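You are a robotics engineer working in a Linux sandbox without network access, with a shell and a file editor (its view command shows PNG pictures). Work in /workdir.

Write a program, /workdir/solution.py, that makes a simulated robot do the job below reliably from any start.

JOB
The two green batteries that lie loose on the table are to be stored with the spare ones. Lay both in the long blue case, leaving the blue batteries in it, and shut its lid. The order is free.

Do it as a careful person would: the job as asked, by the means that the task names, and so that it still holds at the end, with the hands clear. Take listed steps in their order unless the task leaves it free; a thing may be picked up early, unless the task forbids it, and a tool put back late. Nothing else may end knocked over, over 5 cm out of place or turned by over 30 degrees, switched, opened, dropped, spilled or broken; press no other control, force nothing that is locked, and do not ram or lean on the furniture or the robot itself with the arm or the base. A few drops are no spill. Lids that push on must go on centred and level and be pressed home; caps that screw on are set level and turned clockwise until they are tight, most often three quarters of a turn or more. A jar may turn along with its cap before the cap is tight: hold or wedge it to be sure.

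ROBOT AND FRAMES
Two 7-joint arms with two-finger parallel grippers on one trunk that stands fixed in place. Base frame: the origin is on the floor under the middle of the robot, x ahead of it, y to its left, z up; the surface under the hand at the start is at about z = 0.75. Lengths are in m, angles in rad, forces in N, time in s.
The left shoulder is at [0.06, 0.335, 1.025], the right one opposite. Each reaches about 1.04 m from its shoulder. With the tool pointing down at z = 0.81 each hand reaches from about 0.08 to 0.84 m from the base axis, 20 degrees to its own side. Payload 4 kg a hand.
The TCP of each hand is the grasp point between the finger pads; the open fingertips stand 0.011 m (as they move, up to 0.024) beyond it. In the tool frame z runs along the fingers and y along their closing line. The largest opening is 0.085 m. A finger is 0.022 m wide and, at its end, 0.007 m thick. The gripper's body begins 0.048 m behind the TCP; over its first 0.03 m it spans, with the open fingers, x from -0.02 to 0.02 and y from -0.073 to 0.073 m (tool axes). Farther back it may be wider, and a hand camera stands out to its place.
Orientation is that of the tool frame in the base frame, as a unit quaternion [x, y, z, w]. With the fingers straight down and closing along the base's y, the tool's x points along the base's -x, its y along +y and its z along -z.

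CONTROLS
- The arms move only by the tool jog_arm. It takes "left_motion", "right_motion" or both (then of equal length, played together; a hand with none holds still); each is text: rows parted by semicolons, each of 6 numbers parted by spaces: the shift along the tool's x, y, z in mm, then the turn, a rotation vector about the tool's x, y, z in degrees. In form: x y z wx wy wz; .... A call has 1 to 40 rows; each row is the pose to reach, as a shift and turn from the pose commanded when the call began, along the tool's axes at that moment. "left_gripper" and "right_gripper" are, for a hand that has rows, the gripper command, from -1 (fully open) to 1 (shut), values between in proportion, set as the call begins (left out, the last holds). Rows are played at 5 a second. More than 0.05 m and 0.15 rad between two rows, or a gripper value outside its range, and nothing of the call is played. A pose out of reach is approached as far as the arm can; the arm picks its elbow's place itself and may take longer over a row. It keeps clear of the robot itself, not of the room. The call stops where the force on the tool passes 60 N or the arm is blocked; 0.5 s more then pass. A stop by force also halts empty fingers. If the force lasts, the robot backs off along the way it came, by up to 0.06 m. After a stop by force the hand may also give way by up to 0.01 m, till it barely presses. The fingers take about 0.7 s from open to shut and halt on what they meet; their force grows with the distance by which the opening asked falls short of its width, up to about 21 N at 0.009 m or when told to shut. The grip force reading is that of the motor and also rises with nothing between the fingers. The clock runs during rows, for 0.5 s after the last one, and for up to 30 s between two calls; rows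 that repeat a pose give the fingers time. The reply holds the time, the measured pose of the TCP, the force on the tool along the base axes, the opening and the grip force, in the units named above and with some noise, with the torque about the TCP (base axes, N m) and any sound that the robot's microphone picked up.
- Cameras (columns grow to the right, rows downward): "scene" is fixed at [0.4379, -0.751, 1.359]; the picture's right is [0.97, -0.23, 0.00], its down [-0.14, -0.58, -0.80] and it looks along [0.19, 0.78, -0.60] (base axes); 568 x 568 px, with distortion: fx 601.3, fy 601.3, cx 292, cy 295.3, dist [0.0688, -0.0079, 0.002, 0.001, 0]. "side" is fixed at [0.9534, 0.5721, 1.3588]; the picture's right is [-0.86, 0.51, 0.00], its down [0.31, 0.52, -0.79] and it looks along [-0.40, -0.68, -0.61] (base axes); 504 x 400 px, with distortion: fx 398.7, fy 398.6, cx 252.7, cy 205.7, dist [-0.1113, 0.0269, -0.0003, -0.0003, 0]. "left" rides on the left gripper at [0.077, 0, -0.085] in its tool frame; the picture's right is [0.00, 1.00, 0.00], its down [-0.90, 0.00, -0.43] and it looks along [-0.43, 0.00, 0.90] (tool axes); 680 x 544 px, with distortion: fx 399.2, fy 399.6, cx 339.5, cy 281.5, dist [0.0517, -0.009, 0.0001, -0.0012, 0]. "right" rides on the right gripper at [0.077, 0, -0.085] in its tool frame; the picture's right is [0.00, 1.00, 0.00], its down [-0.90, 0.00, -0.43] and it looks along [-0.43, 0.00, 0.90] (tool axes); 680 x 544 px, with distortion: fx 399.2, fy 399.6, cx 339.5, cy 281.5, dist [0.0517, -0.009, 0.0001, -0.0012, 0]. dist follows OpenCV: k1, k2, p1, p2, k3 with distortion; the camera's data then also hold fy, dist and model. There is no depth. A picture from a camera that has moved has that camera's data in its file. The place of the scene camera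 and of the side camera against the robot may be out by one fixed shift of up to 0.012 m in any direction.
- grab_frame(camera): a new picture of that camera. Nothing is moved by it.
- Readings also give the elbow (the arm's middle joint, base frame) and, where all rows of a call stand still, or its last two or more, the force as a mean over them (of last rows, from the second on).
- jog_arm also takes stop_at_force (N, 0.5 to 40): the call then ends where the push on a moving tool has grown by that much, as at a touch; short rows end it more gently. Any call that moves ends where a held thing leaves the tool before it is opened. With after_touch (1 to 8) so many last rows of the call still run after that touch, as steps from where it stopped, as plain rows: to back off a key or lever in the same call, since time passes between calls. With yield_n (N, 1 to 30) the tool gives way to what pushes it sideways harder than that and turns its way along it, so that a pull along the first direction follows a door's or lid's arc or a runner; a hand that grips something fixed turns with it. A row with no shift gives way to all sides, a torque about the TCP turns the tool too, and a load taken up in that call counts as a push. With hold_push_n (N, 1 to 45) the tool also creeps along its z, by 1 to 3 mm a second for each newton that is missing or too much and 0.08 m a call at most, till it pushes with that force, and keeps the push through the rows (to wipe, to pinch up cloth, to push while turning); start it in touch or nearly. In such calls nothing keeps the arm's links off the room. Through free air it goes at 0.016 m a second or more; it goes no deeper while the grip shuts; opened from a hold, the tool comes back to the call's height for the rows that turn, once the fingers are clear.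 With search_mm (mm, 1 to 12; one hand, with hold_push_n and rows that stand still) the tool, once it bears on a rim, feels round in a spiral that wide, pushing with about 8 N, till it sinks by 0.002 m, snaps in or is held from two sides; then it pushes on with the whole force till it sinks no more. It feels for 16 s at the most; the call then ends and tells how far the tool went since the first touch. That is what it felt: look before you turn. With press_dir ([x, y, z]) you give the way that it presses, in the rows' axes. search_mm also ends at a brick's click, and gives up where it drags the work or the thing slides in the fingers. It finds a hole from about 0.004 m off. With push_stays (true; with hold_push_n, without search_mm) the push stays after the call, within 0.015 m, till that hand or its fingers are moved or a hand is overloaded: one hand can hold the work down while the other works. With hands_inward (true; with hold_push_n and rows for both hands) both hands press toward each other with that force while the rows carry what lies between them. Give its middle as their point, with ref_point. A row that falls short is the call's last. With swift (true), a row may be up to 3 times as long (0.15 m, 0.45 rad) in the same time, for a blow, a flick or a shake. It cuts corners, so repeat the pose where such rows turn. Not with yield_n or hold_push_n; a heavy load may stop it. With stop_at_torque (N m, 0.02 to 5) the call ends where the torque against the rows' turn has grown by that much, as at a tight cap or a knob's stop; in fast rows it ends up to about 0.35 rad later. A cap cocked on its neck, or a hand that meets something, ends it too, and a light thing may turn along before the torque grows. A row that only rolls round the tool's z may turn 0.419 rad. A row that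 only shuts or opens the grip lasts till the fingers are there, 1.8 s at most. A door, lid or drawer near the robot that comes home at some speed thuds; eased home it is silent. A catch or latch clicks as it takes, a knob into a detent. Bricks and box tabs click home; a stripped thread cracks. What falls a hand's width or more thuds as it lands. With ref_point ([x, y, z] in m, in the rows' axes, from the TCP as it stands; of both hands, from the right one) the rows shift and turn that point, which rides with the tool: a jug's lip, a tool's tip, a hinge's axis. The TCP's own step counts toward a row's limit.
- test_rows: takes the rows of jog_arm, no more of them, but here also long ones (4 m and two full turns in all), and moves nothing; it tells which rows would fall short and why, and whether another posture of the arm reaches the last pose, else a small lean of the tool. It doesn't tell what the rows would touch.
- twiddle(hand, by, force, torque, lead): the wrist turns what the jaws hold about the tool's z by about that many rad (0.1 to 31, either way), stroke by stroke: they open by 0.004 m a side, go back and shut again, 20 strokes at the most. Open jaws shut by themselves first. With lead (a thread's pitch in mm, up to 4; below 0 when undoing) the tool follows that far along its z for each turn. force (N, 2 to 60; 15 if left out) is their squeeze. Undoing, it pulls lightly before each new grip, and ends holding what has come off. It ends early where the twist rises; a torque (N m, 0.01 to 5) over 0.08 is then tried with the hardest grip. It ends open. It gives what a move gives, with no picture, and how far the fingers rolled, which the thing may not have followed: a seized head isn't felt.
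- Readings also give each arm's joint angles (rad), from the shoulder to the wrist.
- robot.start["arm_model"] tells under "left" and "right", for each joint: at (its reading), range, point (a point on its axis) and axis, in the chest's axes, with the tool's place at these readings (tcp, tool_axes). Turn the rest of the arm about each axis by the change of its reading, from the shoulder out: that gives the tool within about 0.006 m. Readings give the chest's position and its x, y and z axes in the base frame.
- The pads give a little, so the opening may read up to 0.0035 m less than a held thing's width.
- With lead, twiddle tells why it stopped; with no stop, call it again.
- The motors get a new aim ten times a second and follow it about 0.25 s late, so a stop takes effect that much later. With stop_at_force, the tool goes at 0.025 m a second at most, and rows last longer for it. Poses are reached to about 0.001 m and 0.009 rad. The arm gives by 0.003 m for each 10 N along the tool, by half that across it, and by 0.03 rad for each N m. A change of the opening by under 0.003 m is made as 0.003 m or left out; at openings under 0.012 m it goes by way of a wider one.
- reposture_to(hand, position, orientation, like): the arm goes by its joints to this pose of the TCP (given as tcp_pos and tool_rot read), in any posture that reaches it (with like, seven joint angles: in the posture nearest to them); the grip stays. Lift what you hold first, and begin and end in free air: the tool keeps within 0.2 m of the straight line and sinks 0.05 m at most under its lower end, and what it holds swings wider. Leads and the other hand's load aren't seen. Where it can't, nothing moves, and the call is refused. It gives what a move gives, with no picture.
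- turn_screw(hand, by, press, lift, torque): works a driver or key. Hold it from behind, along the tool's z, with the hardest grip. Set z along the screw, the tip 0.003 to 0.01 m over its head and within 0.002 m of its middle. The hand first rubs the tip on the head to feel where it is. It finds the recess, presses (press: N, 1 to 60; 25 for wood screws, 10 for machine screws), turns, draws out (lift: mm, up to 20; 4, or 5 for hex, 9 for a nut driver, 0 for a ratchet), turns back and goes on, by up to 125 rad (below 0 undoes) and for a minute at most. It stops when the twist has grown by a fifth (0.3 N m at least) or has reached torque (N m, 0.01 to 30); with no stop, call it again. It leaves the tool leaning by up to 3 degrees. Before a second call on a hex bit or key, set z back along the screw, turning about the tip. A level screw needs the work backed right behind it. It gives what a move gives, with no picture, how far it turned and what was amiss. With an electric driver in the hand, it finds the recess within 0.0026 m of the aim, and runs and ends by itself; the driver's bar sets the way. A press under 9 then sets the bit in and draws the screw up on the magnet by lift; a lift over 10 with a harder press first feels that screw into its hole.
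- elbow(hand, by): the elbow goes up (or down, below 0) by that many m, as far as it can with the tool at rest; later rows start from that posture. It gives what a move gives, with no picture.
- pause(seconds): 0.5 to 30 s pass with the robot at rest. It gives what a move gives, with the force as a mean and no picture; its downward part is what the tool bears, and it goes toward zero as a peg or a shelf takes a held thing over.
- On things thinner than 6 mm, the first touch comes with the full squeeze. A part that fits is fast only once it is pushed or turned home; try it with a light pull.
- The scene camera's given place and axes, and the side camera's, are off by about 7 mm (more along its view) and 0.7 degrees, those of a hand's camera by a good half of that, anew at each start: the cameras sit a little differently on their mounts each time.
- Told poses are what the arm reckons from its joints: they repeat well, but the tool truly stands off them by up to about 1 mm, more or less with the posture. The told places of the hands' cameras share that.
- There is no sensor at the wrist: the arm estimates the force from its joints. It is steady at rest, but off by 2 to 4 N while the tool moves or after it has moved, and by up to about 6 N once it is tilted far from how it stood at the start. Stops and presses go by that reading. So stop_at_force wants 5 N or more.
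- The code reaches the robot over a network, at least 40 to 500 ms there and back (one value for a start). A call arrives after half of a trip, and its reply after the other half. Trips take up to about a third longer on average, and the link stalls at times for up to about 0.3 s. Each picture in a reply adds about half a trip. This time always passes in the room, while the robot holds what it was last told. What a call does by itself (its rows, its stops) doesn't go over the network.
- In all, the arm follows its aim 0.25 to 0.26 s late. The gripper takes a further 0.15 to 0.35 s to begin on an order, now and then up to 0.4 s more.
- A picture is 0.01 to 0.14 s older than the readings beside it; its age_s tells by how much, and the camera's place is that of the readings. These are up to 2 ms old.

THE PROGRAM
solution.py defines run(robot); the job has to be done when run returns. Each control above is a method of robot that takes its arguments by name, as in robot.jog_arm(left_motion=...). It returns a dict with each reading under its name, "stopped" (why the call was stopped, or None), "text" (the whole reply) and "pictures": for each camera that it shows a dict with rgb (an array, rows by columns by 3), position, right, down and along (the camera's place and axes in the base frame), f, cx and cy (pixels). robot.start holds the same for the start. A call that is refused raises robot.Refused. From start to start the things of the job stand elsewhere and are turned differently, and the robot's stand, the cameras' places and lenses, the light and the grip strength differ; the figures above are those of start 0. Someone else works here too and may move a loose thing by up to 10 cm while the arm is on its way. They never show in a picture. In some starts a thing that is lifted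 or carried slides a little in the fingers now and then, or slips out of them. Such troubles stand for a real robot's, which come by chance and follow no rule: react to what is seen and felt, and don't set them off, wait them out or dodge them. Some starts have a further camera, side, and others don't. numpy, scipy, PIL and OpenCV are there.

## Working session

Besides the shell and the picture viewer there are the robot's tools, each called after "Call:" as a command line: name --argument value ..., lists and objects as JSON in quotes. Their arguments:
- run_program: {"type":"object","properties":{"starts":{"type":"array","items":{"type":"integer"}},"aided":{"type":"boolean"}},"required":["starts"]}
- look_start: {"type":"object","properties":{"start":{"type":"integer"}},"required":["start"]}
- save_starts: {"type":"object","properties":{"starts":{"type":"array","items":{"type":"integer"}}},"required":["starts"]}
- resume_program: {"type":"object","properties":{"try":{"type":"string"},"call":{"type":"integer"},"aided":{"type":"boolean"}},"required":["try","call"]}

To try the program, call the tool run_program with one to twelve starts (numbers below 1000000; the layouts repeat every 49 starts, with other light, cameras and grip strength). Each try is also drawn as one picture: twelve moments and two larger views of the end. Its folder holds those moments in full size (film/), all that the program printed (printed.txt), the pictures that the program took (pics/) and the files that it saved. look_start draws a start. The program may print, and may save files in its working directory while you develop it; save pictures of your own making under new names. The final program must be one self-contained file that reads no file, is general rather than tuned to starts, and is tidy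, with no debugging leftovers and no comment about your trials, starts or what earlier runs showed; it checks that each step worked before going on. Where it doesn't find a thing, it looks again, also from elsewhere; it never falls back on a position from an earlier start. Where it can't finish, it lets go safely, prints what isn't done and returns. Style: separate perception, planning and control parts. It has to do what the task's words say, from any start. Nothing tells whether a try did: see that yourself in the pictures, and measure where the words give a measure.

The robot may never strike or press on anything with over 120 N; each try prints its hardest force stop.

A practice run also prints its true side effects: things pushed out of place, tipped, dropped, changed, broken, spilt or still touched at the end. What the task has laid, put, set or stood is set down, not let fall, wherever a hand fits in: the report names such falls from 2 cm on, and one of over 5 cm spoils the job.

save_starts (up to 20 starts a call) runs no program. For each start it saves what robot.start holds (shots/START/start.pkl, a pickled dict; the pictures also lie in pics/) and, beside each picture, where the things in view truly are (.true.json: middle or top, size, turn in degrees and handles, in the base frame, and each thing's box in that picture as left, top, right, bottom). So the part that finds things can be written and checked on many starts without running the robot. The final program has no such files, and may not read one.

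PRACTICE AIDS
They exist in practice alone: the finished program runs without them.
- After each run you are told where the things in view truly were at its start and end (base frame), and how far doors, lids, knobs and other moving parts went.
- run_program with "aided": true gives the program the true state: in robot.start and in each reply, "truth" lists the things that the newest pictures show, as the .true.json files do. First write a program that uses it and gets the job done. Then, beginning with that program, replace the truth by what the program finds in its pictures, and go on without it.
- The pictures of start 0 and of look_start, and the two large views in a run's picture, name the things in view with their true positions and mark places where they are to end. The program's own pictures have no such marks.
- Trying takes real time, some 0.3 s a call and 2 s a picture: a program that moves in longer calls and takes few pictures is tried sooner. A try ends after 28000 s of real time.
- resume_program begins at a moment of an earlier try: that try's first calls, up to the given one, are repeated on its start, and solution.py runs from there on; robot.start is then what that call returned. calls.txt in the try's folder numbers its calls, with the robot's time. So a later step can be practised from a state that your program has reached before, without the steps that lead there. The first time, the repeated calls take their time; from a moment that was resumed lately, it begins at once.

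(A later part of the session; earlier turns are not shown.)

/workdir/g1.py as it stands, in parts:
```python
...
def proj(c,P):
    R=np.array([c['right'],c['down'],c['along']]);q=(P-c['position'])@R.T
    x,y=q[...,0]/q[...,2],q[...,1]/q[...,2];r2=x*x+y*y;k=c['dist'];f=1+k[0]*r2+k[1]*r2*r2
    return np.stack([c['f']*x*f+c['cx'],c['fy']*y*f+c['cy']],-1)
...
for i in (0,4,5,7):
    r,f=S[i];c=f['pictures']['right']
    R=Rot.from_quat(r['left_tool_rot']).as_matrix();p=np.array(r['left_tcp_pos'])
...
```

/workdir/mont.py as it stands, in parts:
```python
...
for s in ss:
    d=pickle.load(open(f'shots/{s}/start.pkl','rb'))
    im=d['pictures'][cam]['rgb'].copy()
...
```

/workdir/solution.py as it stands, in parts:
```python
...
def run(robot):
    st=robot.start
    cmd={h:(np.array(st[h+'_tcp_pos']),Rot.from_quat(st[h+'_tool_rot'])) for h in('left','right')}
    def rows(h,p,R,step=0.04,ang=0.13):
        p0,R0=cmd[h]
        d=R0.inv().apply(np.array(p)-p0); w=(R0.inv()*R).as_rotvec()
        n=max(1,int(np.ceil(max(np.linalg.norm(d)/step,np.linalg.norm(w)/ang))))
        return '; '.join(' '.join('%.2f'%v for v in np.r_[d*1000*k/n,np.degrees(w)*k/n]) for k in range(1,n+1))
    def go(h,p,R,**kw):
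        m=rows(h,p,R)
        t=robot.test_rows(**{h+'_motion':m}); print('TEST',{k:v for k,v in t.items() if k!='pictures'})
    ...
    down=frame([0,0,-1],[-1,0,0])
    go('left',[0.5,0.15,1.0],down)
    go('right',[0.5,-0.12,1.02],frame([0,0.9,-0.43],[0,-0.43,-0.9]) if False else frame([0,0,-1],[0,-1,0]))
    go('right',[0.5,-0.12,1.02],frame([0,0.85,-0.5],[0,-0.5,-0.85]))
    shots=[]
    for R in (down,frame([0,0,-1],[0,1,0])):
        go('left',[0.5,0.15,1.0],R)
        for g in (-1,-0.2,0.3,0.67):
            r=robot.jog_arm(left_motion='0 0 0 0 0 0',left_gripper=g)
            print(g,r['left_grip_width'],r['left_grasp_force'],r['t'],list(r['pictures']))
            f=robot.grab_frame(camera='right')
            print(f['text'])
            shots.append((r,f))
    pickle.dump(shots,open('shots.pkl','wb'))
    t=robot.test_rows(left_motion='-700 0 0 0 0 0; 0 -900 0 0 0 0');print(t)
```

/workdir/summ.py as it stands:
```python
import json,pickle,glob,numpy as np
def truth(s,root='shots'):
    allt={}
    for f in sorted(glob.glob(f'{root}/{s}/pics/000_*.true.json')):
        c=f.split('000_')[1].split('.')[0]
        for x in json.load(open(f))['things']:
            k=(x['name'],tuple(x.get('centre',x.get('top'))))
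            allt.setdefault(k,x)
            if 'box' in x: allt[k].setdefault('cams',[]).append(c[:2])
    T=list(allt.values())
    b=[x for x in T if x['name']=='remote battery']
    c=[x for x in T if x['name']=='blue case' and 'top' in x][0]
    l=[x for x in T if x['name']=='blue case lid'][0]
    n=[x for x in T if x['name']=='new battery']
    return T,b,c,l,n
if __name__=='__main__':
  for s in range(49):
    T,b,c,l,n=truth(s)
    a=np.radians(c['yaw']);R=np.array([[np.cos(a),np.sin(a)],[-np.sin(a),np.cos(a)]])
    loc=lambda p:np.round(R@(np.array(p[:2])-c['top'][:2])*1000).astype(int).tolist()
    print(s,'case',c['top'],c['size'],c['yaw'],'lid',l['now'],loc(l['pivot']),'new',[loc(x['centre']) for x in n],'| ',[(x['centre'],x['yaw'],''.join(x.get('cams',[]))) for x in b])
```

View /workdir/pics/m.png

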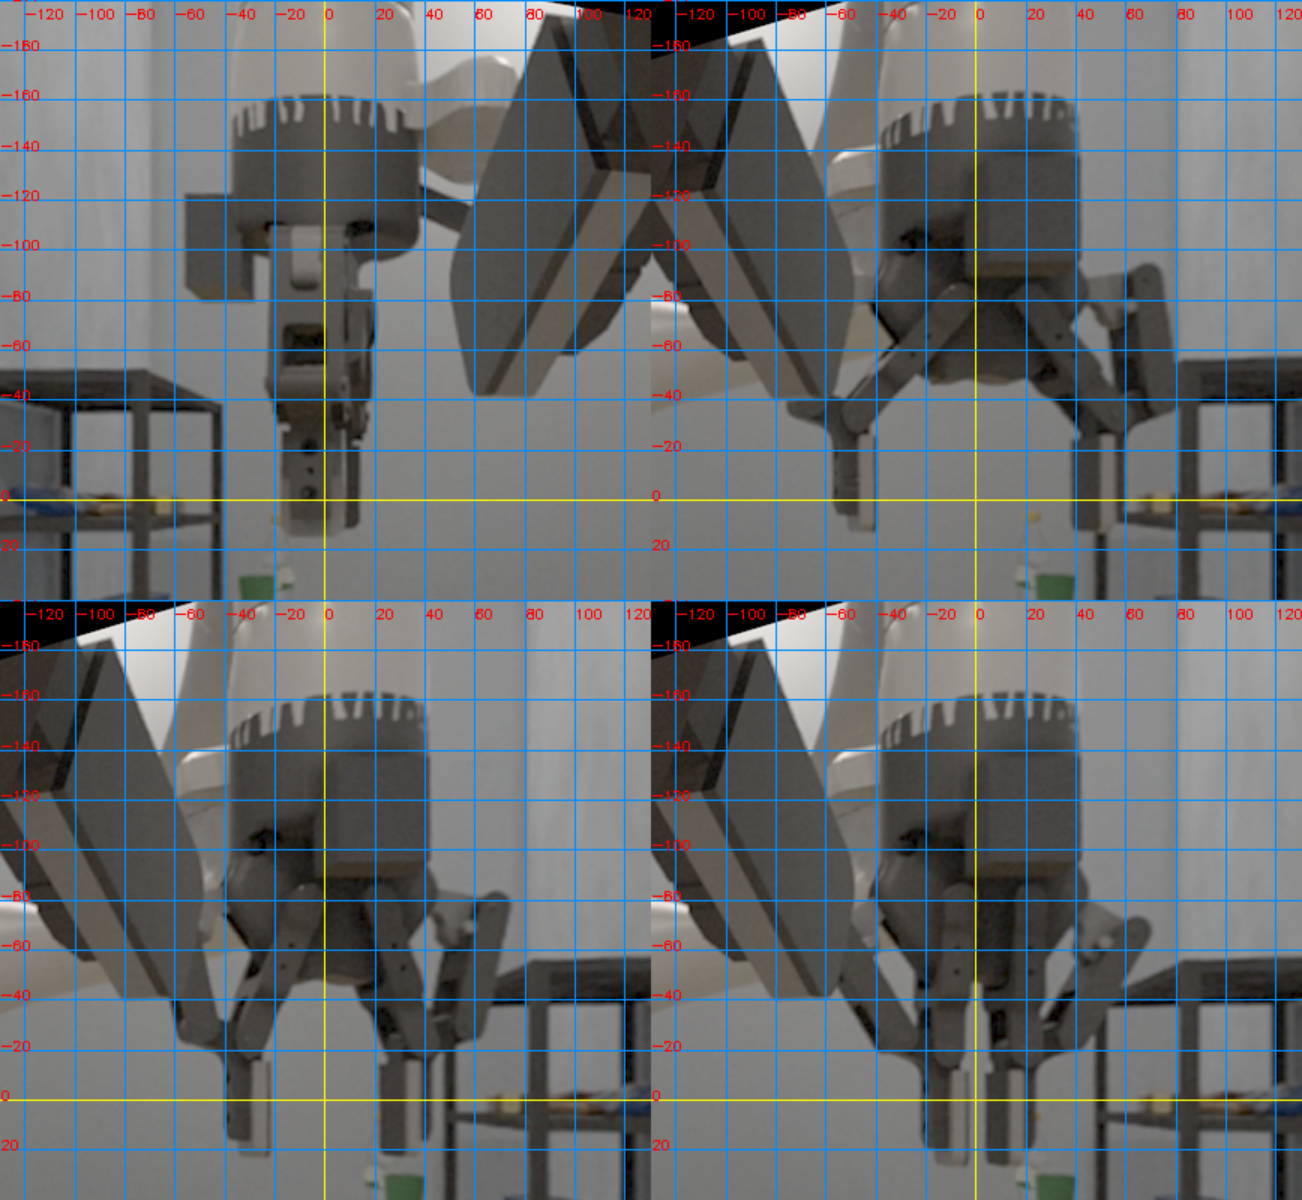

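```bash
cd /workdir; cat > ortho.py <<'E'
import pickle,numpy as np,cv2,sys
from summ import truth
def proj(c,P):
    R=np.array([c['right'],c['down'],c['along']]);q=(P-c['position'])@R.T
    x,y=q[...,0]/q[...,2],q[...,1]/q[...,2];r2=x*x+y*y;k=c['dist'];f=1+k[0]*r2+k[1]*r2*r2
    uv=np.stack([c['f']*x*f+c['cx'],c['fy']*y*f+c['cy']],-1); uv[(r2>1.4)|(q[...,2]<0)]=-9
    return uv
out=[]
for s in map(int,sys.argv[1].split(',')):
    d=pickle.load(open(f'shots/{s}/start.pkl','rb'))
    y,x=np.meshgrid(np.arange(0.9,-0.9,-0.003),np.arange(1.25,0.25,-0.003))
    P=np.stack([x,y,x*0+0.75],-1);im=np.zeros(x.shape+(3,),np.uint8)
    for c in('side','scene'):
        c=d['pictures'][c];uv=proj(c,P).astype(np.float32)
        a=cv2.remap(c['rgb'],uv[...,0],uv[...,1],cv2.INTER_LINEAR);m=a.sum(-1)>0
        m=cv2.erode(m.astype(np.uint8),np.ones((3,3)))>0
        im[m]=a[m]
    im=(255*(im/255.)**0.7).astype(np.uint8)
    for sy in(-.335,.335): cv2.circle(im,(int((0.9-sy)/0.003),int((1.25-0.06)/0.003)),int(0.72/0.003),(255,0,0))
    cv2.putText(im,str(s),(5,25),0,0.9,(255,0,0),2);out.append(im)
M=np.vstack([np.hstack(out[i:i+3]) for i in range(0,len(out),3)])
cv2.imwrite('pics/m.png',M[...,::-1])
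E
python3 ortho.py 0,2,5,9,10,20,22,32,40,43,44,15
```

```text
(no output)
```

View /workdir/pics/m.png

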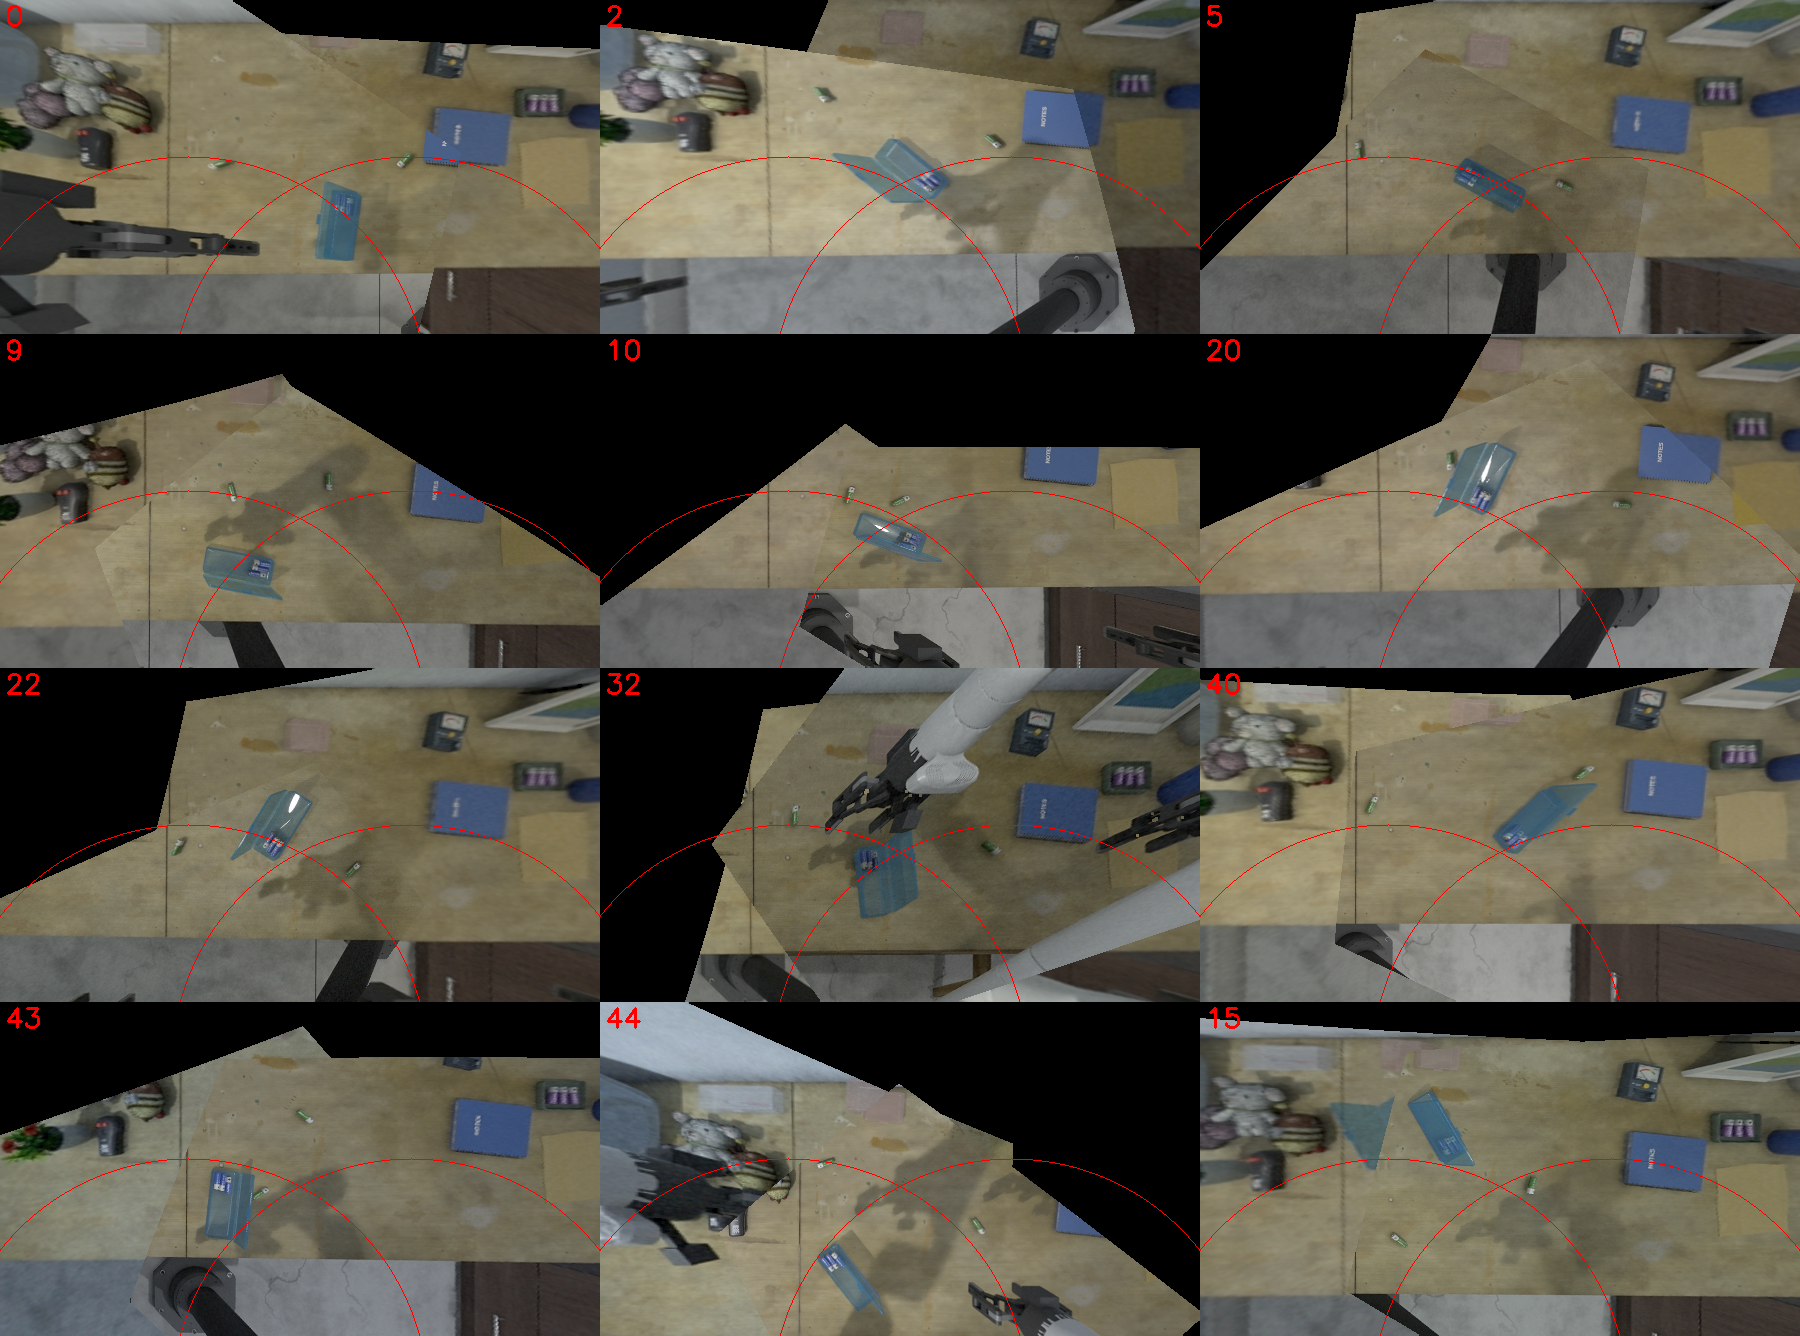

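```bash
cd /workdir; mkdir -p dev; cat > dev/lib0.py <<'E'
import numpy as np, pickle, time
from scipy.spatial.transform import Rotation as Rot
Z=np.array([0,0,1.])
def unit(v): v=np.asarray(v,float); return v/np.linalg.norm(v)
def frame(z,x):
    z=unit(z);x=np.array(x,float);x=unit(x-z*(x@z))
    return np.c_[x,np.cross(z,x),z]
def skew(a): return np.array([[0,-a[2],a[1]],[a[2],0,-a[0]],[-a[1],a[0],0]])
class Kin:
    def __init__(s,start,h):
        m=start['arm_model'][h];C=np.array(start['chest axes']).T;o=np.array(start['chest position'])
        s.at=np.array(m['at']);s.lo,s.hi=np.array(m['range']).T
        s.pts=np.array(m['point'])@C.T+o;s.ax=np.array([unit(C@a) for a in m['axis']])
        s.p0=C@m['tcp']+o;s.R0=Rot.from_matrix(C@np.array(m['tool_axes']).T).as_matrix()
        s.K=np.array([skew(a) for a in s.ax]);s.K2=s.K@s.K
    def fk(s,q):
        d=np.asarray(q)-s.at;R=np.eye(3);t=np.zeros(3);P=[];A=[]
        for i in range(7):
            P.append(R@s.pts[i]+t);A.append(R@s.ax[i])
            R=R@(np.eye(3)+np.sin(d[i])*s.K[i]+(1-np.cos(d[i]))*s.K2[i]);t=P[-1]-R@s.pts[i]
        return R@s.p0+t,R@s.R0,np.array(P),np.array(A)
    def ik1(s,p,R,q):
        q=np.array(q,float);free=[0,1,3,4,5,6]
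        for it in range(60):
            pp,RR,P,A=s.fk(q);e=np.r_[p-pp,0.3*Rot.from_matrix(R@RR.T).as_rotvec()]
            if np.linalg.norm(e)<2e-4: return (q+np.pi)%(2*np.pi)-np.pi
            J=np.c_[np.cross(A,pp-P),0.3*A].T[:,free]
            dq=J.T@np.linalg.solve(J@J.T+1e-4*np.eye(6),e);q[free]+=dq*min(1,0.4/np.abs(dq).max());q[3]=max(q[3],0.1)
    def ik(s,p,R):
        best=None
        for q3 in(0,-.4,.4,-.8,.8):
            for q7 in(-1.6,1.6):
                q=s.ik1(p,R,[0,0.8,q3,1.2,0,1.0,q7])
                if q is None: continue
                m=np.minimum(q-s.lo,s.hi-q).min()
                c=min(m,0.4)*5-abs(q3)
                if m>0.05 and(best is None or c>best[0]): best=(c,q)
            if best and best[0]>1.9: break
        return None if best is None else best[1]
class Hand:
    def __init__(s,robot,h):
        s.robot=robot;s.h=h;s.kin=Kin(robot.start,h);s.note(robot.start);s.p,s.R=s.meas()
    def meas(s): return np.array(s.r[s.h+'_tcp_pos']),Rot.from_quat(s.r[s.h+'_tool_rot']).as_matrix()
    def note(s,r): s.r=r
    def show(s,tag):
        r=s.r;h=s.h;p,R=s.meas()
        print(tag,'t',r['t'],'err',np.round((p-s.p)*1000,1),np.round(np.degrees(Rot.from_matrix(s.R.T@R).as_rotvec()),2),'F',r[h+'_force'],'w',r[h+'_grip_width'],r[h+'_grasp_force'],'q',r[h+'_joint angles'],'stop',r['stopped'],{k:v for k,v in r.items() if not(k.startswith('left_') or k.startswith('right_') or k.startswith('chest') or 'allow' in k or k in('t','text','truth','pictures','stopped'))})
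    def swing(s,p,R):
        q=s.kin.ik(np.array(p),R);print('like',np.round(q,2))
        s.r=s.robot.reposture_to(hand=s.h,position=[float(v) for v in p],orientation=Rot.from_matrix(R).as_quat().tolist(),like=q.tolist())
        s.p,s.R=np.array(p),R;s.show('swing')
    def go(s,way,step=0.03,ang=0.12,grip=None,**kw):
        rows=[];p,R=s.p,s.R
        for p1,R1 in way:
            p1=np.array(p1);w=Rot.from_matrix(R.T@R1).as_rotvec()
            n=max(1,int(np.ceil(max(np.linalg.norm(p1-p)/step,np.linalg.norm(w)/ang))))
            for k in range(1,n+1):
                pk=p+(p1-p)*k/n;Rk=R@Rot.from_rotvec(w*k/n).as_matrix()
                rows.append(np.r_[s.R.T@(pk-s.p)*1000,np.degrees(Rot.from_matrix(s.R.T@Rk).as_rotvec())])
            p,R=p1,R1
        kw[s.h+'_motion']='; '.join(' '.join('%.2f'%v for v in r) for r in rows)
        if grip is not None: kw[s.h+'_gripper']=float(np.clip(1-2*grip/0.085,-1,1))
        s.r=s.robot.jog_arm(**kw);s.p,s.R=p,R;s.show('go')
        if s.r['stopped']: s.p,s.R=s.meas()
    def grip(s,w): s.go([(s.p,s.R)],grip=w)
SH=[]
def snap(robot,cam):
    f=robot.grab_frame(camera=cam);SH.append((cam,f['pictures'][cam],f.get('truth')));return f
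def tr(r,name,key='centre'): return [x for x in r['truth'] if x['name']==name and key in x]
E
cat > dev/e1.py <<'E'
def run(robot):
    st=robot.start
    H=Hand(robot,'right')
    b=min(tr(st,'remote battery'),key=lambda x:x['centre'][1]);c=tr(st,'blue case','top')[0]
    a=np.radians(c['yaw']);ex=np.array([np.cos(a),np.sin(a),0]);ey=np.cross(Z,ex);o=np.r_[c['top'][:2],0.75]
    L=lambda x,y,z:o+x*ex+y*ey+z*Z
    # close views of the case
    for cam_at,look,xdir in((L(0,-0.10,0.17),L(0,0,0.03),-ey),(L(0,0.0,0.22),L(0,0.001,0),-ey),(L(-0.2,0.02,0.14),L(-0.05,0.02,0.04),-ex),(L(0,0.17,0.16),L(0,0.03,0.04),-ex)):
        al=unit(look-cam_at);F=frame(al,xdir)@Rot.from_rotvec([0,np.radians(25.5),0]).as_matrix()
        p=cam_at-F@[0.077,0,-0.085]
        if H.kin.ik(p,F) is None or p[2]<0.86: print('skip',p);continue
        H.go([(H.p+[0,0,max(0,0.98-H.p[2])],H.R)])
        H.swing(np.r_[p[:2],0.98],F);H.go([(p,F)]);snap(robot,'right')
    H.go([(H.p+[0,0,max(0,0.98-H.p[2])],H.R)])
    a=np.radians(b['yaw']);u=np.array([np.cos(a),np.sin(a),0]);R=frame(-Z,u);pb=np.array(b['centre'])
    H.swing(pb+[0,0,0.2],R);snap(robot,'right')
    H.go([(pb+[0,0,0.10],R)],grip=0.04);snap(robot,'right')
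    H.go([(pb+[0,0,0.05],R)]);snap(robot,'right')
    H.go([(pb+[0,0,0.0195],R)],stop_at_force=10);snap(robot,'right')
    H.grip(0);snap(robot,'right')
    H.go([(pb+[0,0,0.05],R)]);f=snap(robot,'right');print(tr(f,'remote battery'))
    H.go([(pb+[0,0,0.2],R)])
    R=frame(-Z,-ey)
    H.swing(L(0.02,-0.02,0.2),R);f=snap(robot,'right');print(tr(f,'remote battery'))
    H.go([(L(0.02,-0.025,0.14),R)]);snap(robot,'right')
    H.go([(L(0.02,-0.02,0.08),R),(L(0.02,-0.003,0.055),R)]);snap(robot,'right')
    H.go([(L(0.02,-0.003,0.0315),R)],stop_at_force=10);f=snap(robot,'right');print(f['truth'])
    H.grip(0.024);f=snap(robot,'right');print(tr(f,'remote battery'))
    H.go([(L(0.02,-0.003,0.055),R),(L(0.02,-0.02,0.08),R),(L(0.02,-0.02,0.16),R)]);f=snap(robot,'right');print(f['truth'])
    # shut the lid with the shut fingertips
    tip=lambda x,y,z:(L(x,y,z+0.0245),R)
    H.go([tip(0,0.065,0.14)],grip=0);snap(robot,'right')
    H.go([tip(0,0.065,0.08)]);snap(robot,'right')
    for ang in(80,70,60,50,40,30,20,10,5):
        a=np.radians(ang);r=0.058;n=0.011
        y=0.0375-r*np.cos(a)+n*np.sin(a)+0.011;z=0.02+r*np.sin(a)+n*np.cos(a)
        H.go([tip(0,y,z)],step=0.008);f=snap(robot,'right');print(ang,[x['now'] for x in tr(f,'blue case lid')],tr(f,'blue case','top'))
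    for k in range(8):
        z-=0.002;H.go([tip(0,y,z)],stop_at_force=20);f=snap(robot,'scene');print(round(z,4),[x['now'] for x in tr(f,'blue case lid')],tr(f,'blue case','top'))
        if H.r['stopped']:break
    H.go([tip(0,y,0.14)],grip=0.085);f=snap(robot,'right');print(f['truth']);snap(robot,'scene')
    pickle.dump(SH,open('shots.pkl','wb'))
E
cat dev/lib0.py dev/e1.py > solution.py
```

```text
(no output)
```

Call:
run_program --starts '[1]' --aided true

```text
start 1: the program ran to its end; ended at 66 s after 71 calls; force stops 0; side effects: none; picture: runs/005_start1/film.png
truly, at the start (base frame, m): remote battery middle [0.667, -0.171, 0.757], turned -49.0 degrees; blue case top [0.54, -0.051, 0.754], turned 5.0 degrees; remote battery middle [0.798, 0.251, 0.757], turned 179.0 degrees; blue case lid middle [0.537, -0.015, 0.809], turned to 79.9 degrees (shut 0.0, open 95.0); new battery middle [0.476, -0.077, 0.761], turned 7.0 degrees; new battery middle [0.477, -0.061, 0.761], turned 4.0 degrees; new battery middle [0.481, -0.043, 0.761], turned -171.0 degrees; blue case middle [0.54, -0.051, 0.76], turned 5.0 degrees
truly, at the end (base frame, m): remote battery middle [0.564, -0.052, 0.761], turned -85.0 degrees; blue case top [0.54, -0.051, 0.754], turned 5.0 degrees; remote battery middle [0.798, 0.251, 0.757], turned 179.0 degrees; blue case lid middle [0.541, -0.052, 0.775], turned to -0.0 degrees (shut 0.0, open 95.0); blue case middle [0.54, -0.051, 0.76], turned 5.0 degrees; new battery middle [0.482, -0.043, 0.761], turned -171.0 degrees; new battery middle [0.477, -0.061, 0.761], turned 4.0 degrees; new battery middle [0.476, -0.077, 0.761], turned 7.0 degrees
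truly, parts that move: blue case lid turns from 0 (shut) to 95 (open) degrees: 79.9 at the start, -0 to 79.9 on the way, -0 at the end; pink case lid turns from 0 (shut) to 95 (open) degrees: -0 at the start, -0 to -0 on the way, -0 at the end
] w 0.0 12.6 q [0.517, 0.82, 0.01, 1.435, -0.009, 0.885, -1.984] stop None {}
0.028 [2.9] [{'name': 'blue case', 'top': [0.54, -0.051, 0.754], 'size': [0.192, 0.066], 'yaw': 5.0}]
go t 60.9 err [-0. -0. -0.] [ 0.    0.   -0.19] F [0.2, -1.5, 1.3] w 0.0 13.0 q [0.517, 0.826, 0.01, 1.436, -0.01, 0.88, -1.983] stop None {'heard': 'click'}
0.026 [-0.0] [{'name': 'blue case', 'top': [0.54, -0.051, 0.754], 'size': [0.192, 0.066], 'yaw': 5.0}]
go t 61.8 err [ 0.1 -0.   2. ] [ 0.08 -0.08 -0.19] F [-0.5, -1.9, 3.7] w 0.0 13.4 q [0.517, 0.824, 0.01, 1.438, -0.01, 0.878, -1.983] stop None {}
0.024 [-0.0] [{'name': 'blue case', 'top': [0.54, -0.051, 0.754], 'size': [0.192, 0.066], 'yaw': 5.0}]
go t 62.8 err [ 0.2 -0.   3.9] [ 0.08 -0.08 -0.19] F [-1.6, -2.6, 6.9] w 0.0 12.9 q [0.517, 0.826, 0.01, 1.438, -0.01, 0.876, -1.983] stop None {}
0.022 [-0.0] [{'name': 'blue case', 'top': [0.54, -0.051, 0.754], 'size': [0.192, 0.066], 'yaw': 5.0}]
go t 63.7 err [0.3 0.2 5.8] [ 0.25 -0.07 -0.19] F [-2.5, -3.2, 10.2] w 0.0 12.5 q [0.517, 0.826, 0.01, 1.436, -0.01, 0.876, -1.983] stop None {}
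0.02 [-0.0] [{'name': 'blue case', 'top': [0.54, -0.051, 0.754], 'size': [0.192, 0.066], 'yaw': 5.0}]
go t 65.2 err [ 0.2 -0.2  0.6] [-0.16 -0.01 -0.19] F [0.8, -1.9, -3.7] w 0.0851 0.1 q [0.524, 0.679, 0.026, 1.309, -0.019, 1.155, -1.976] stop None {}
[{'name': 'remote battery', 'centre': [0.564, -0.052, 0.761], 'size': [0.05, 0.014, 0.014], 'yaw': -85.0, 'tilt': 25, 'foot_top_z': [0.752, 0.771]}, {'name': 'blue case', 'top': [0.54, -0.051, 0.754], 'size': [0.192, 0.066], 'yaw': 5.0}, {'name': 'remote battery', 'centre': [0.798, 0.251, 0.757], 'size': [0.05, 0.014, 0.014], 'yaw': 179.0, 'tilt': 0, 'foot_top_z': [0.75, 0.764]}, {'name': 'blue case lid', 'centre': [0.541, -0.052, 0.775], 'handles': [[0.544, -0.092, 0.772]], 'moves': 'turns', 'axis': [-1.0, -0.09, 0.0], 'pivot': [0.537, -0.013, 0.77], 'now': -0.0, 'shut_open': [0.0, 95.0]}, {'name': 'blue case', 'centre': [0.54, -0.051, 0.76], 'size': [0.2, 0.074, 0.02], 'yaw': 5.0, 'tilt': 0, 'foot_top_z': [0.75, 0.77]}, {'name': 'new battery', 'centre': [0.482, -0.043, 0.761], 'size': [0.05, 0.014, 0.014], 'yaw': -171.0, 'tilt': 8, 'foot_top_z': [0.753, 0.769]}, {'name': 'new battery', 'centre': [0.477, -0.061, 0.761], 'size': [0.05, 0.014, 0.014], 'yaw': 4.0, 'tilt': 8, 'foot_top_z': [0.753, 0.769]}, {'name': 'new battery', 'centre': [0.476, -0.077, 0.761], 'size': [0.05, 0.014, 0.014], 'yaw': 7.0, 'tilt': 8, 'foot_top_z': [0.753, 0.769]}]
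```

```bash
cd /workdir; cut -c1-230 runs/005_start1/printed.txt | sed 's/, .size.: \[0.192, 0.066\]//'; cat > sheet.py <<'E'
import pickle,numpy as np,cv2,sys
S=pickle.load(open(sys.argv[1]+'/shots.pkl','rb'))
idx=list(map(int,sys.argv[2].split(',')));n=int(sys.argv[3])
ims=[]
for i in idx:
    im=S[i][1]['rgb'];im=(255*(im/255.)**0.75).astype(np.uint8);im=cv2.resize(im,(680,544));cv2.putText(im,str(i),(5,25),0,0.9,(255,0,0),2);ims.append(im)
while len(ims)%n: ims.append(ims[0]*0)
cv2.imwrite('pics/m.png',np.vstack([np.hstack(ims[i:i+n]) for i in range(0,len(ims),n)])[...,::-1])
print(len(S))
E
python3 sheet.py runs/005_start1 0,1,2,3,5,8,10,11,12 3
```

```text
skip [ 0.54081608 -0.06032784  0.84972184]
go t 1.3 err [0.  0.1 0. ] [0. 0. 0.] F [-0.5, 0.5, -0.1] w 0.0851 0.0 q [-0.691, 0.604, -1.41, 1.51, 0.595, 1.531, 2.429] stop None {}
like [ 0.76  0.9   0.    0.75  0.35  1.76 -2.22]
swing t 15.4 err [ 0.   0.  -0.2] [-0.18 -0.15 -0.11] F [-0.2, -0.7, -1.1] w 0.0851 0.1 q [0.763, 0.902, 0.017, 0.749, 0.33, 1.765, -2.213] stop None {}
go t 16.8 err [ 0.  -0.5 -0.1] [-0.1   0.27 -0.17] F [0.8, -2.3, 0.9] w 0.0851 0.1 q [0.773, 0.991, 0.035, 0.956, 0.318, 1.485, -2.307] stop None {}
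skip [ 0.44827    -0.03894894  0.85643472]
skip [0.56523436 0.0381196  0.83849814]
go t 18.5 err [-0.1  0.3  0.4] [-0.02  0.02 -0.07] F [-1.8, -2.4, -1.2] w 0.0851 0.0 q [0.778, 0.902, 0.056, 0.749, 0.309, 1.761, -2.203] stop None {}
like [ 0.25  0.85  0.    0.84  0.    1.45 -1.11]
swing t 22.5 err [-0.1 -0.6  0.5] [0.15 0.06 0.03] F [-1.5, -1.3, -0.8] w 0.0851 0.0 q [0.248, 0.845, -0.014, 0.845, 0.01, 1.45, -1.115] stop None {}
go t 24.5 err [-0.6  0.  -0.1] [-0.1   0.05  0.03] F [-1.0, -1.1, 1.3] w 0.04 0.0 q [0.251, 0.92, -0.007, 1.021, 0.007, 1.203, -1.115] stop None {}
go t 25.7 err [0.2 0.1 0.3] [-0.1   0.05  0.03] F [-0.8, -1.6, -0.7] w 0.04 0.1 q [0.253, 0.977, -0.003, 1.068, 0.003, 1.098, -1.114] stop None {}
go t 27.6 err [-0.3  0.3 -0.3] [-0.1   0.05  0.03] F [0.0, -1.3, 1.1] w 0.04 0.0 q [0.255, 1.016, -0.002, 1.091, 0.002, 1.037, -1.112] stop None {}
go t 29.2 err [-0.3  0.3 -0.2] [-0.1   0.05  0.03] F [0.2, -1.3, 1.2] w 0.014 22.7 q [0.255, 1.016, -0.002, 1.091, 0.002, 1.035, -1.112] stop None {}
go t 30.3 err [0.3 0.6 0. ] [-0.1   0.05  0.03] F [0.3, -1.9, -1.6] w 0.014 22.4 q [0.257, 0.977, 0.0, 1.07, 0.0, 1.096, -1.112] stop None {}
[{'name': 'remote battery', 'centre': [0.668, -0.171, 0.788], 'size': [0.05, 0.014, 0.014], 'yaw': -49.0, 'tilt': 1, 'foot_top_z': [0.78, 0.795]}, {'name': 'remote battery', 'centre': [0.798, 0.251, 0.757], 'size': [0.05, 0.014, 0
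go t 32.3 err [-0.7  0.2 -0.7] [-0.26 -0.01  0.03] F [-0.4, -1.6, -1.1] w 0.014 22.9 q [0.26, 0.848, 0.012, 0.841, -0.007, 1.456, -1.107] stop None {}
like [ 0.48  0.68  0.    1.19  0.    1.27 -1.96]
swing t 35.5 err [-0.3  0.1  0.4] [ 0.15  0.17 -0.19] F [-0.3, -1.4, -1.0] w 0.014 22.9 q [0.506, 0.677, 0.051, 1.192, -0.03, 1.271, -1.937] stop None {}
[{'name': 'remote battery', 'centre': [0.562, -0.07, 0.931], 'size': [0.05, 0.014, 0.014], 'yaw': -85.0, 'tilt': 1, 'foot_top_z': [0.924, 0.938]}, {'name': 'remote battery', 'centre': [0.798, 0.251, 0.757], 'size': [0.05, 0.014, 0
go t 36.9 err [ 0.4 -0.3 -0.3] [ 0.07  0.25 -0.19] F [0.7, -1.5, 0.6] w 0.014 22.8 q [0.482, 0.731, 0.021, 1.295, -0.012, 1.114, -1.941] stop None {}
go t 38.6 err [ 0.2  0.5 -0.6] [ 0.15  0.17 -0.19] F [0.0, -2.1, -1.5] w 0.014 23.1 q [0.524, 0.857, 0.031, 1.346, -0.024, 0.937, -1.969] stop None {}
go t 40.3 err [-0.2  0.3 -0.2] [ 0.07  0.25 -0.19] F [-0.1, -2.6, 0.0] w 0.014 23.2 q [0.525, 0.892, 0.033, 1.361, -0.028, 0.888, -1.967] stop None {}
[{'name': 'remote battery', 'centre': [0.56, -0.052, 0.762], 'size': [0.05, 0.014, 0.014], 'yaw': -85.0, 'tilt': 1, 'foot_top_z': [0.755, 0.769]}, {'name': 'blue case', 'top': [0.54, -0.051, 0.754], 'yaw': 
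go t 41.6 err [-0.2  0.3  0. ] [ 0.07  0.25 -0.19] F [0.0, -2.7, 0.3] w 0.0239 0.2 q [0.525, 0.892, 0.033, 1.361, -0.028, 0.888, -1.967] stop None {}
[{'name': 'remote battery', 'centre': [0.563, -0.052, 0.761], 'size': [0.05, 0.014, 0.014], 'yaw': -85.0, 'tilt': 25, 'foot_top_z': [0.752, 0.771]}, {'name': 'remote battery', 'centre': [0.798, 0.251, 0.757], 'size': [0.05, 0.014,
go t 43.6 err [-0.2  0.1  0.5] [ 0.15  0.17 -0.19] F [0.3, -2.0, -0.1] w 0.0239 0.1 q [0.49, 0.712, 0.021, 1.26, -0.01, 1.166, -1.951] stop None {}
[{'name': 'remote battery', 'centre': [0.563, -0.052, 0.761], 'size': [0.05, 0.014, 0.014], 'yaw': -85.0, 'tilt': 25, 'foot_top_z': [0.752, 0.771]}, {'name': 'blue case', 'top': [0.54, -0.051, 0.754], 'yaw'
go t 44.9 err [-0.2  0.  -0.2] [ 0.23  0.42 -0.19] F [0.5, -0.8, 0.2] w 0.0 18.9 q [0.644, 0.759, 0.031, 1.157, -0.016, 1.227, -2.098] stop None {}
go t 46.0 err [-0.   0.4  0.1] [ 0.01 -0.16 -0.19] F [-1.0, -1.5, -0.1] w 0.0 18.5 q [0.641, 0.82, 0.031, 1.237, -0.028, 1.082, -2.087] stop None {}
go t 47.2 err [-0.5  0.1 -0.1] [ 0.08 -0.08 -0.19] F [-1.3, -0.9, -0.6] w 0.0 18.7 q [0.618, 0.803, 0.031, 1.281, -0.028, 1.058, -2.063] stop None {}
80 [79.9] [{'name': 'blue case', 'top': [0.54, -0.051, 0.754], 'yaw': 5.0}]
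go t 48.3 err [0.2 0.1 0.4] [ 0.08 -0.08 -0.19] F [0.1, -0.4, -1.3] w 0.0 18.4 q [0.602, 0.794, 0.033, 1.299, -0.028, 1.047, -2.047] stop None {}
70 [74.6] [{'name': 'blue case', 'top': [0.54, -0.051, 0.754], 'yaw': 5.0}]
go t 49.5 err [-0.2 -0.5  0.4] [ 0.08 -0.08 -0.11] F [-1.3, -1.2, -0.7] w 0.0 18.6 q [0.586, 0.785, 0.033, 1.326, -0.028, 1.028, -2.03] stop None {}
60 [64.2] [{'name': 'blue case', 'top': [0.54, -0.051, 0.754], 'yaw': 5.0}]
go t 50.6 err [-0.1  0.2 -0.1] [ 0.08 -0.08 -0.19] F [-0.4, -1.9, -1.3] w 0.0 18.5 q [0.574, 0.784, 0.033, 1.347, -0.028, 1.009, -2.016] stop None {}
50 [54.7] [{'name': 'blue case', 'top': [0.54, -0.051, 0.754], 'yaw': 5.0}]
go t 51.8 err [ 0.2 -0.1 -0.1] [ 0.01 -0.16 -0.11] F [0.1, -0.7, -1.3] w 0.0 19.0 q [0.56, 0.784, 0.033, 1.37, -0.03, 0.988, -2.002] stop None {}
40 [44.4] [{'name': 'blue case', 'top': [0.54, -0.051, 0.754], 'yaw': 5.0}]
go t 52.9 err [ 0.   0.4 -0.5] [ 0.01 -0.16 -0.11] F [0.9, 0.0, 0.6] w 0.0 18.1 q [0.55, 0.787, 0.033, 1.391, -0.03, 0.963, -1.99] stop None {}
30 [34.5] [{'name': 'blue case', 'top': [0.54, -0.051, 0.754], 'yaw': 5.0}]
go t 54.1 err [0.2 0.1 0.3] [ 0.08 -0.08 -0.19] F [-2.0, -2.6, 0.3] w 0.0 18.2 q [0.539, 0.794, 0.033, 1.408, -0.03, 0.939, -1.977] stop None {}
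20 [25.1] [{'name': 'blue case', 'top': [0.54, -0.051, 0.754], 'yaw': 5.0}]
go t 55.2 err [ 0.3 -0.4  0.5] [ 0.01 -0.16 -0.11] F [0.0, -0.7, 0.6] w 0.0 18.5 q [0.531, 0.803, 0.033, 1.422, -0.031, 0.915, -1.969] stop None {}
10 [15.1] [{'name': 'blue case', 'top': [0.54, -0.051, 0.754], 'yaw': 5.0}]
go t 56.1 err [-0.2  0.2 -0.2] [ 0.    0.   -0.11] F [-0.6, -0.3, 0.3] w 0.0 18.6 q [0.531, 0.81, 0.035, 1.431, -0.031, 0.901, -1.967] stop None {}
5 [9.2] [{'name': 'blue case', 'top': [0.54, -0.051, 0.754], 'yaw': 5.0}]
go t 57.1 err [-0.4  0.3 -0. ] [ 0.    0.   -0.19] F [0.3, -0.1, 0.9] w 0.0 18.9 q [0.531, 0.812, 0.035, 1.433, -0.033, 0.897, -1.967] stop None {}
0.034 [7.8] [{'name': 'blue case', 'top': [0.54, -0.051, 0.754], 'yaw': 5.0}]
go t 58.0 err [-0.2  0.1 -0.1] [ 0.    0.   -0.19] F [-0.4, -2.2, 0.6] w 0.0 18.3 q [0.531, 0.815, 0.035, 1.435, -0.033, 0.892, -1.967] stop None {}
0.032 [5.8] [{'name': 'blue case', 'top': [0.54, -0.051, 0.754], 'yaw': 5.0}]
go t 59.0 err [-0.4  0.1 -0.1] [ 0.    0.   -0.19] F [-0.3, -1.9, 0.5] w 0.0 18.8 q [0.531, 0.819, 0.035, 1.436, -0.033, 0.888, -1.967] stop None {}
0.03 [3.8] [{'name': 'blue case', 'top': [0.54, -0.051, 0.754], 'yaw': 5.0}]
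go t 59.9 err [0.1 0.1 0.9] [ 0.    0.   -0.19] F [-0.4, -1.6, 2.6] w 0.0 12.6 q [0.517, 0.82, 0.01, 1.435, -0.009, 0.885, -1.984] stop None {}
0.028 [2.9] [{'name': 'blue case', 'top': [0.54, -0.051, 0.754], 'yaw': 5.0}]
go t 60.9 err [-0. -0. -0.] [ 0.    0.   -0.19] F [0.2, -1.5, 1.3] w 0.0 13.0 q [0.517, 0.826, 0.01, 1.436, -0.01, 0.88, -1.983] stop None {'heard': 'click'}
0.026 [-0.0] [{'name': 'blue case', 'top': [0.54, -0.051, 0.754], 'yaw': 5.0}]
go t 61.8 err [ 0.1 -0.   2. ] [ 0.08 -0.08 -0.19] F [-0.5, -1.9, 3.7] w 0.0 13.4 q [0.517, 0.824, 0.01, 1.438, -0.01, 0.878, -1.983] stop None {}
0.024 [-0.0] [{'name': 'blue case', 'top': [0.54, -0.051, 0.754], 'yaw': 5.0}]
go t 62.8 err [ 0.2 -0.   3.9] [ 0.08 -0.08 -0.19] F [-1.6, -2.6, 6.9] w 0.0 12.9 q [0.517, 0.826, 0.01, 1.438, -0.01, 0.876, -1.983] stop None {}
0.022 [-0.0] [{'name': 'blue case', 'top': [0.54, -0.051, 0.754], 'yaw': 5.0}]
go t 63.7 err [0.3 0.2 5.8] [ 0.25 -0.07 -0.19] F [-2.5, -3.2, 10.2] w 0.0 12.5 q [0.517, 0.826, 0.01, 1.436, -0.01, 0.876, -1.983] stop None {}
0.02 [-0.0] [{'name': 'blue case', 'top': [0.54, -0.051, 0.754], 'yaw': 5.0}]
go t 65.2 err [ 0.2 -0.2  0.6] [-0.16 -0.01 -0.19] F [0.8, -1.9, -3.7] w 0.0851 0.1 q [0.524, 0.679, 0.026, 1.309, -0.019, 1.155, -1.976] stop None {}
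[{'name': 'remote battery', 'centre': [0.564, -0.052, 0.761], 'size': [0.05, 0.014, 0.014], 'yaw': -85.0, 'tilt': 25, 'foot_top_z': [0.752, 0.771]}, {'name': 'blue case', 'top': [0.54, -0.051, 0.754], 'yaw'
34
```

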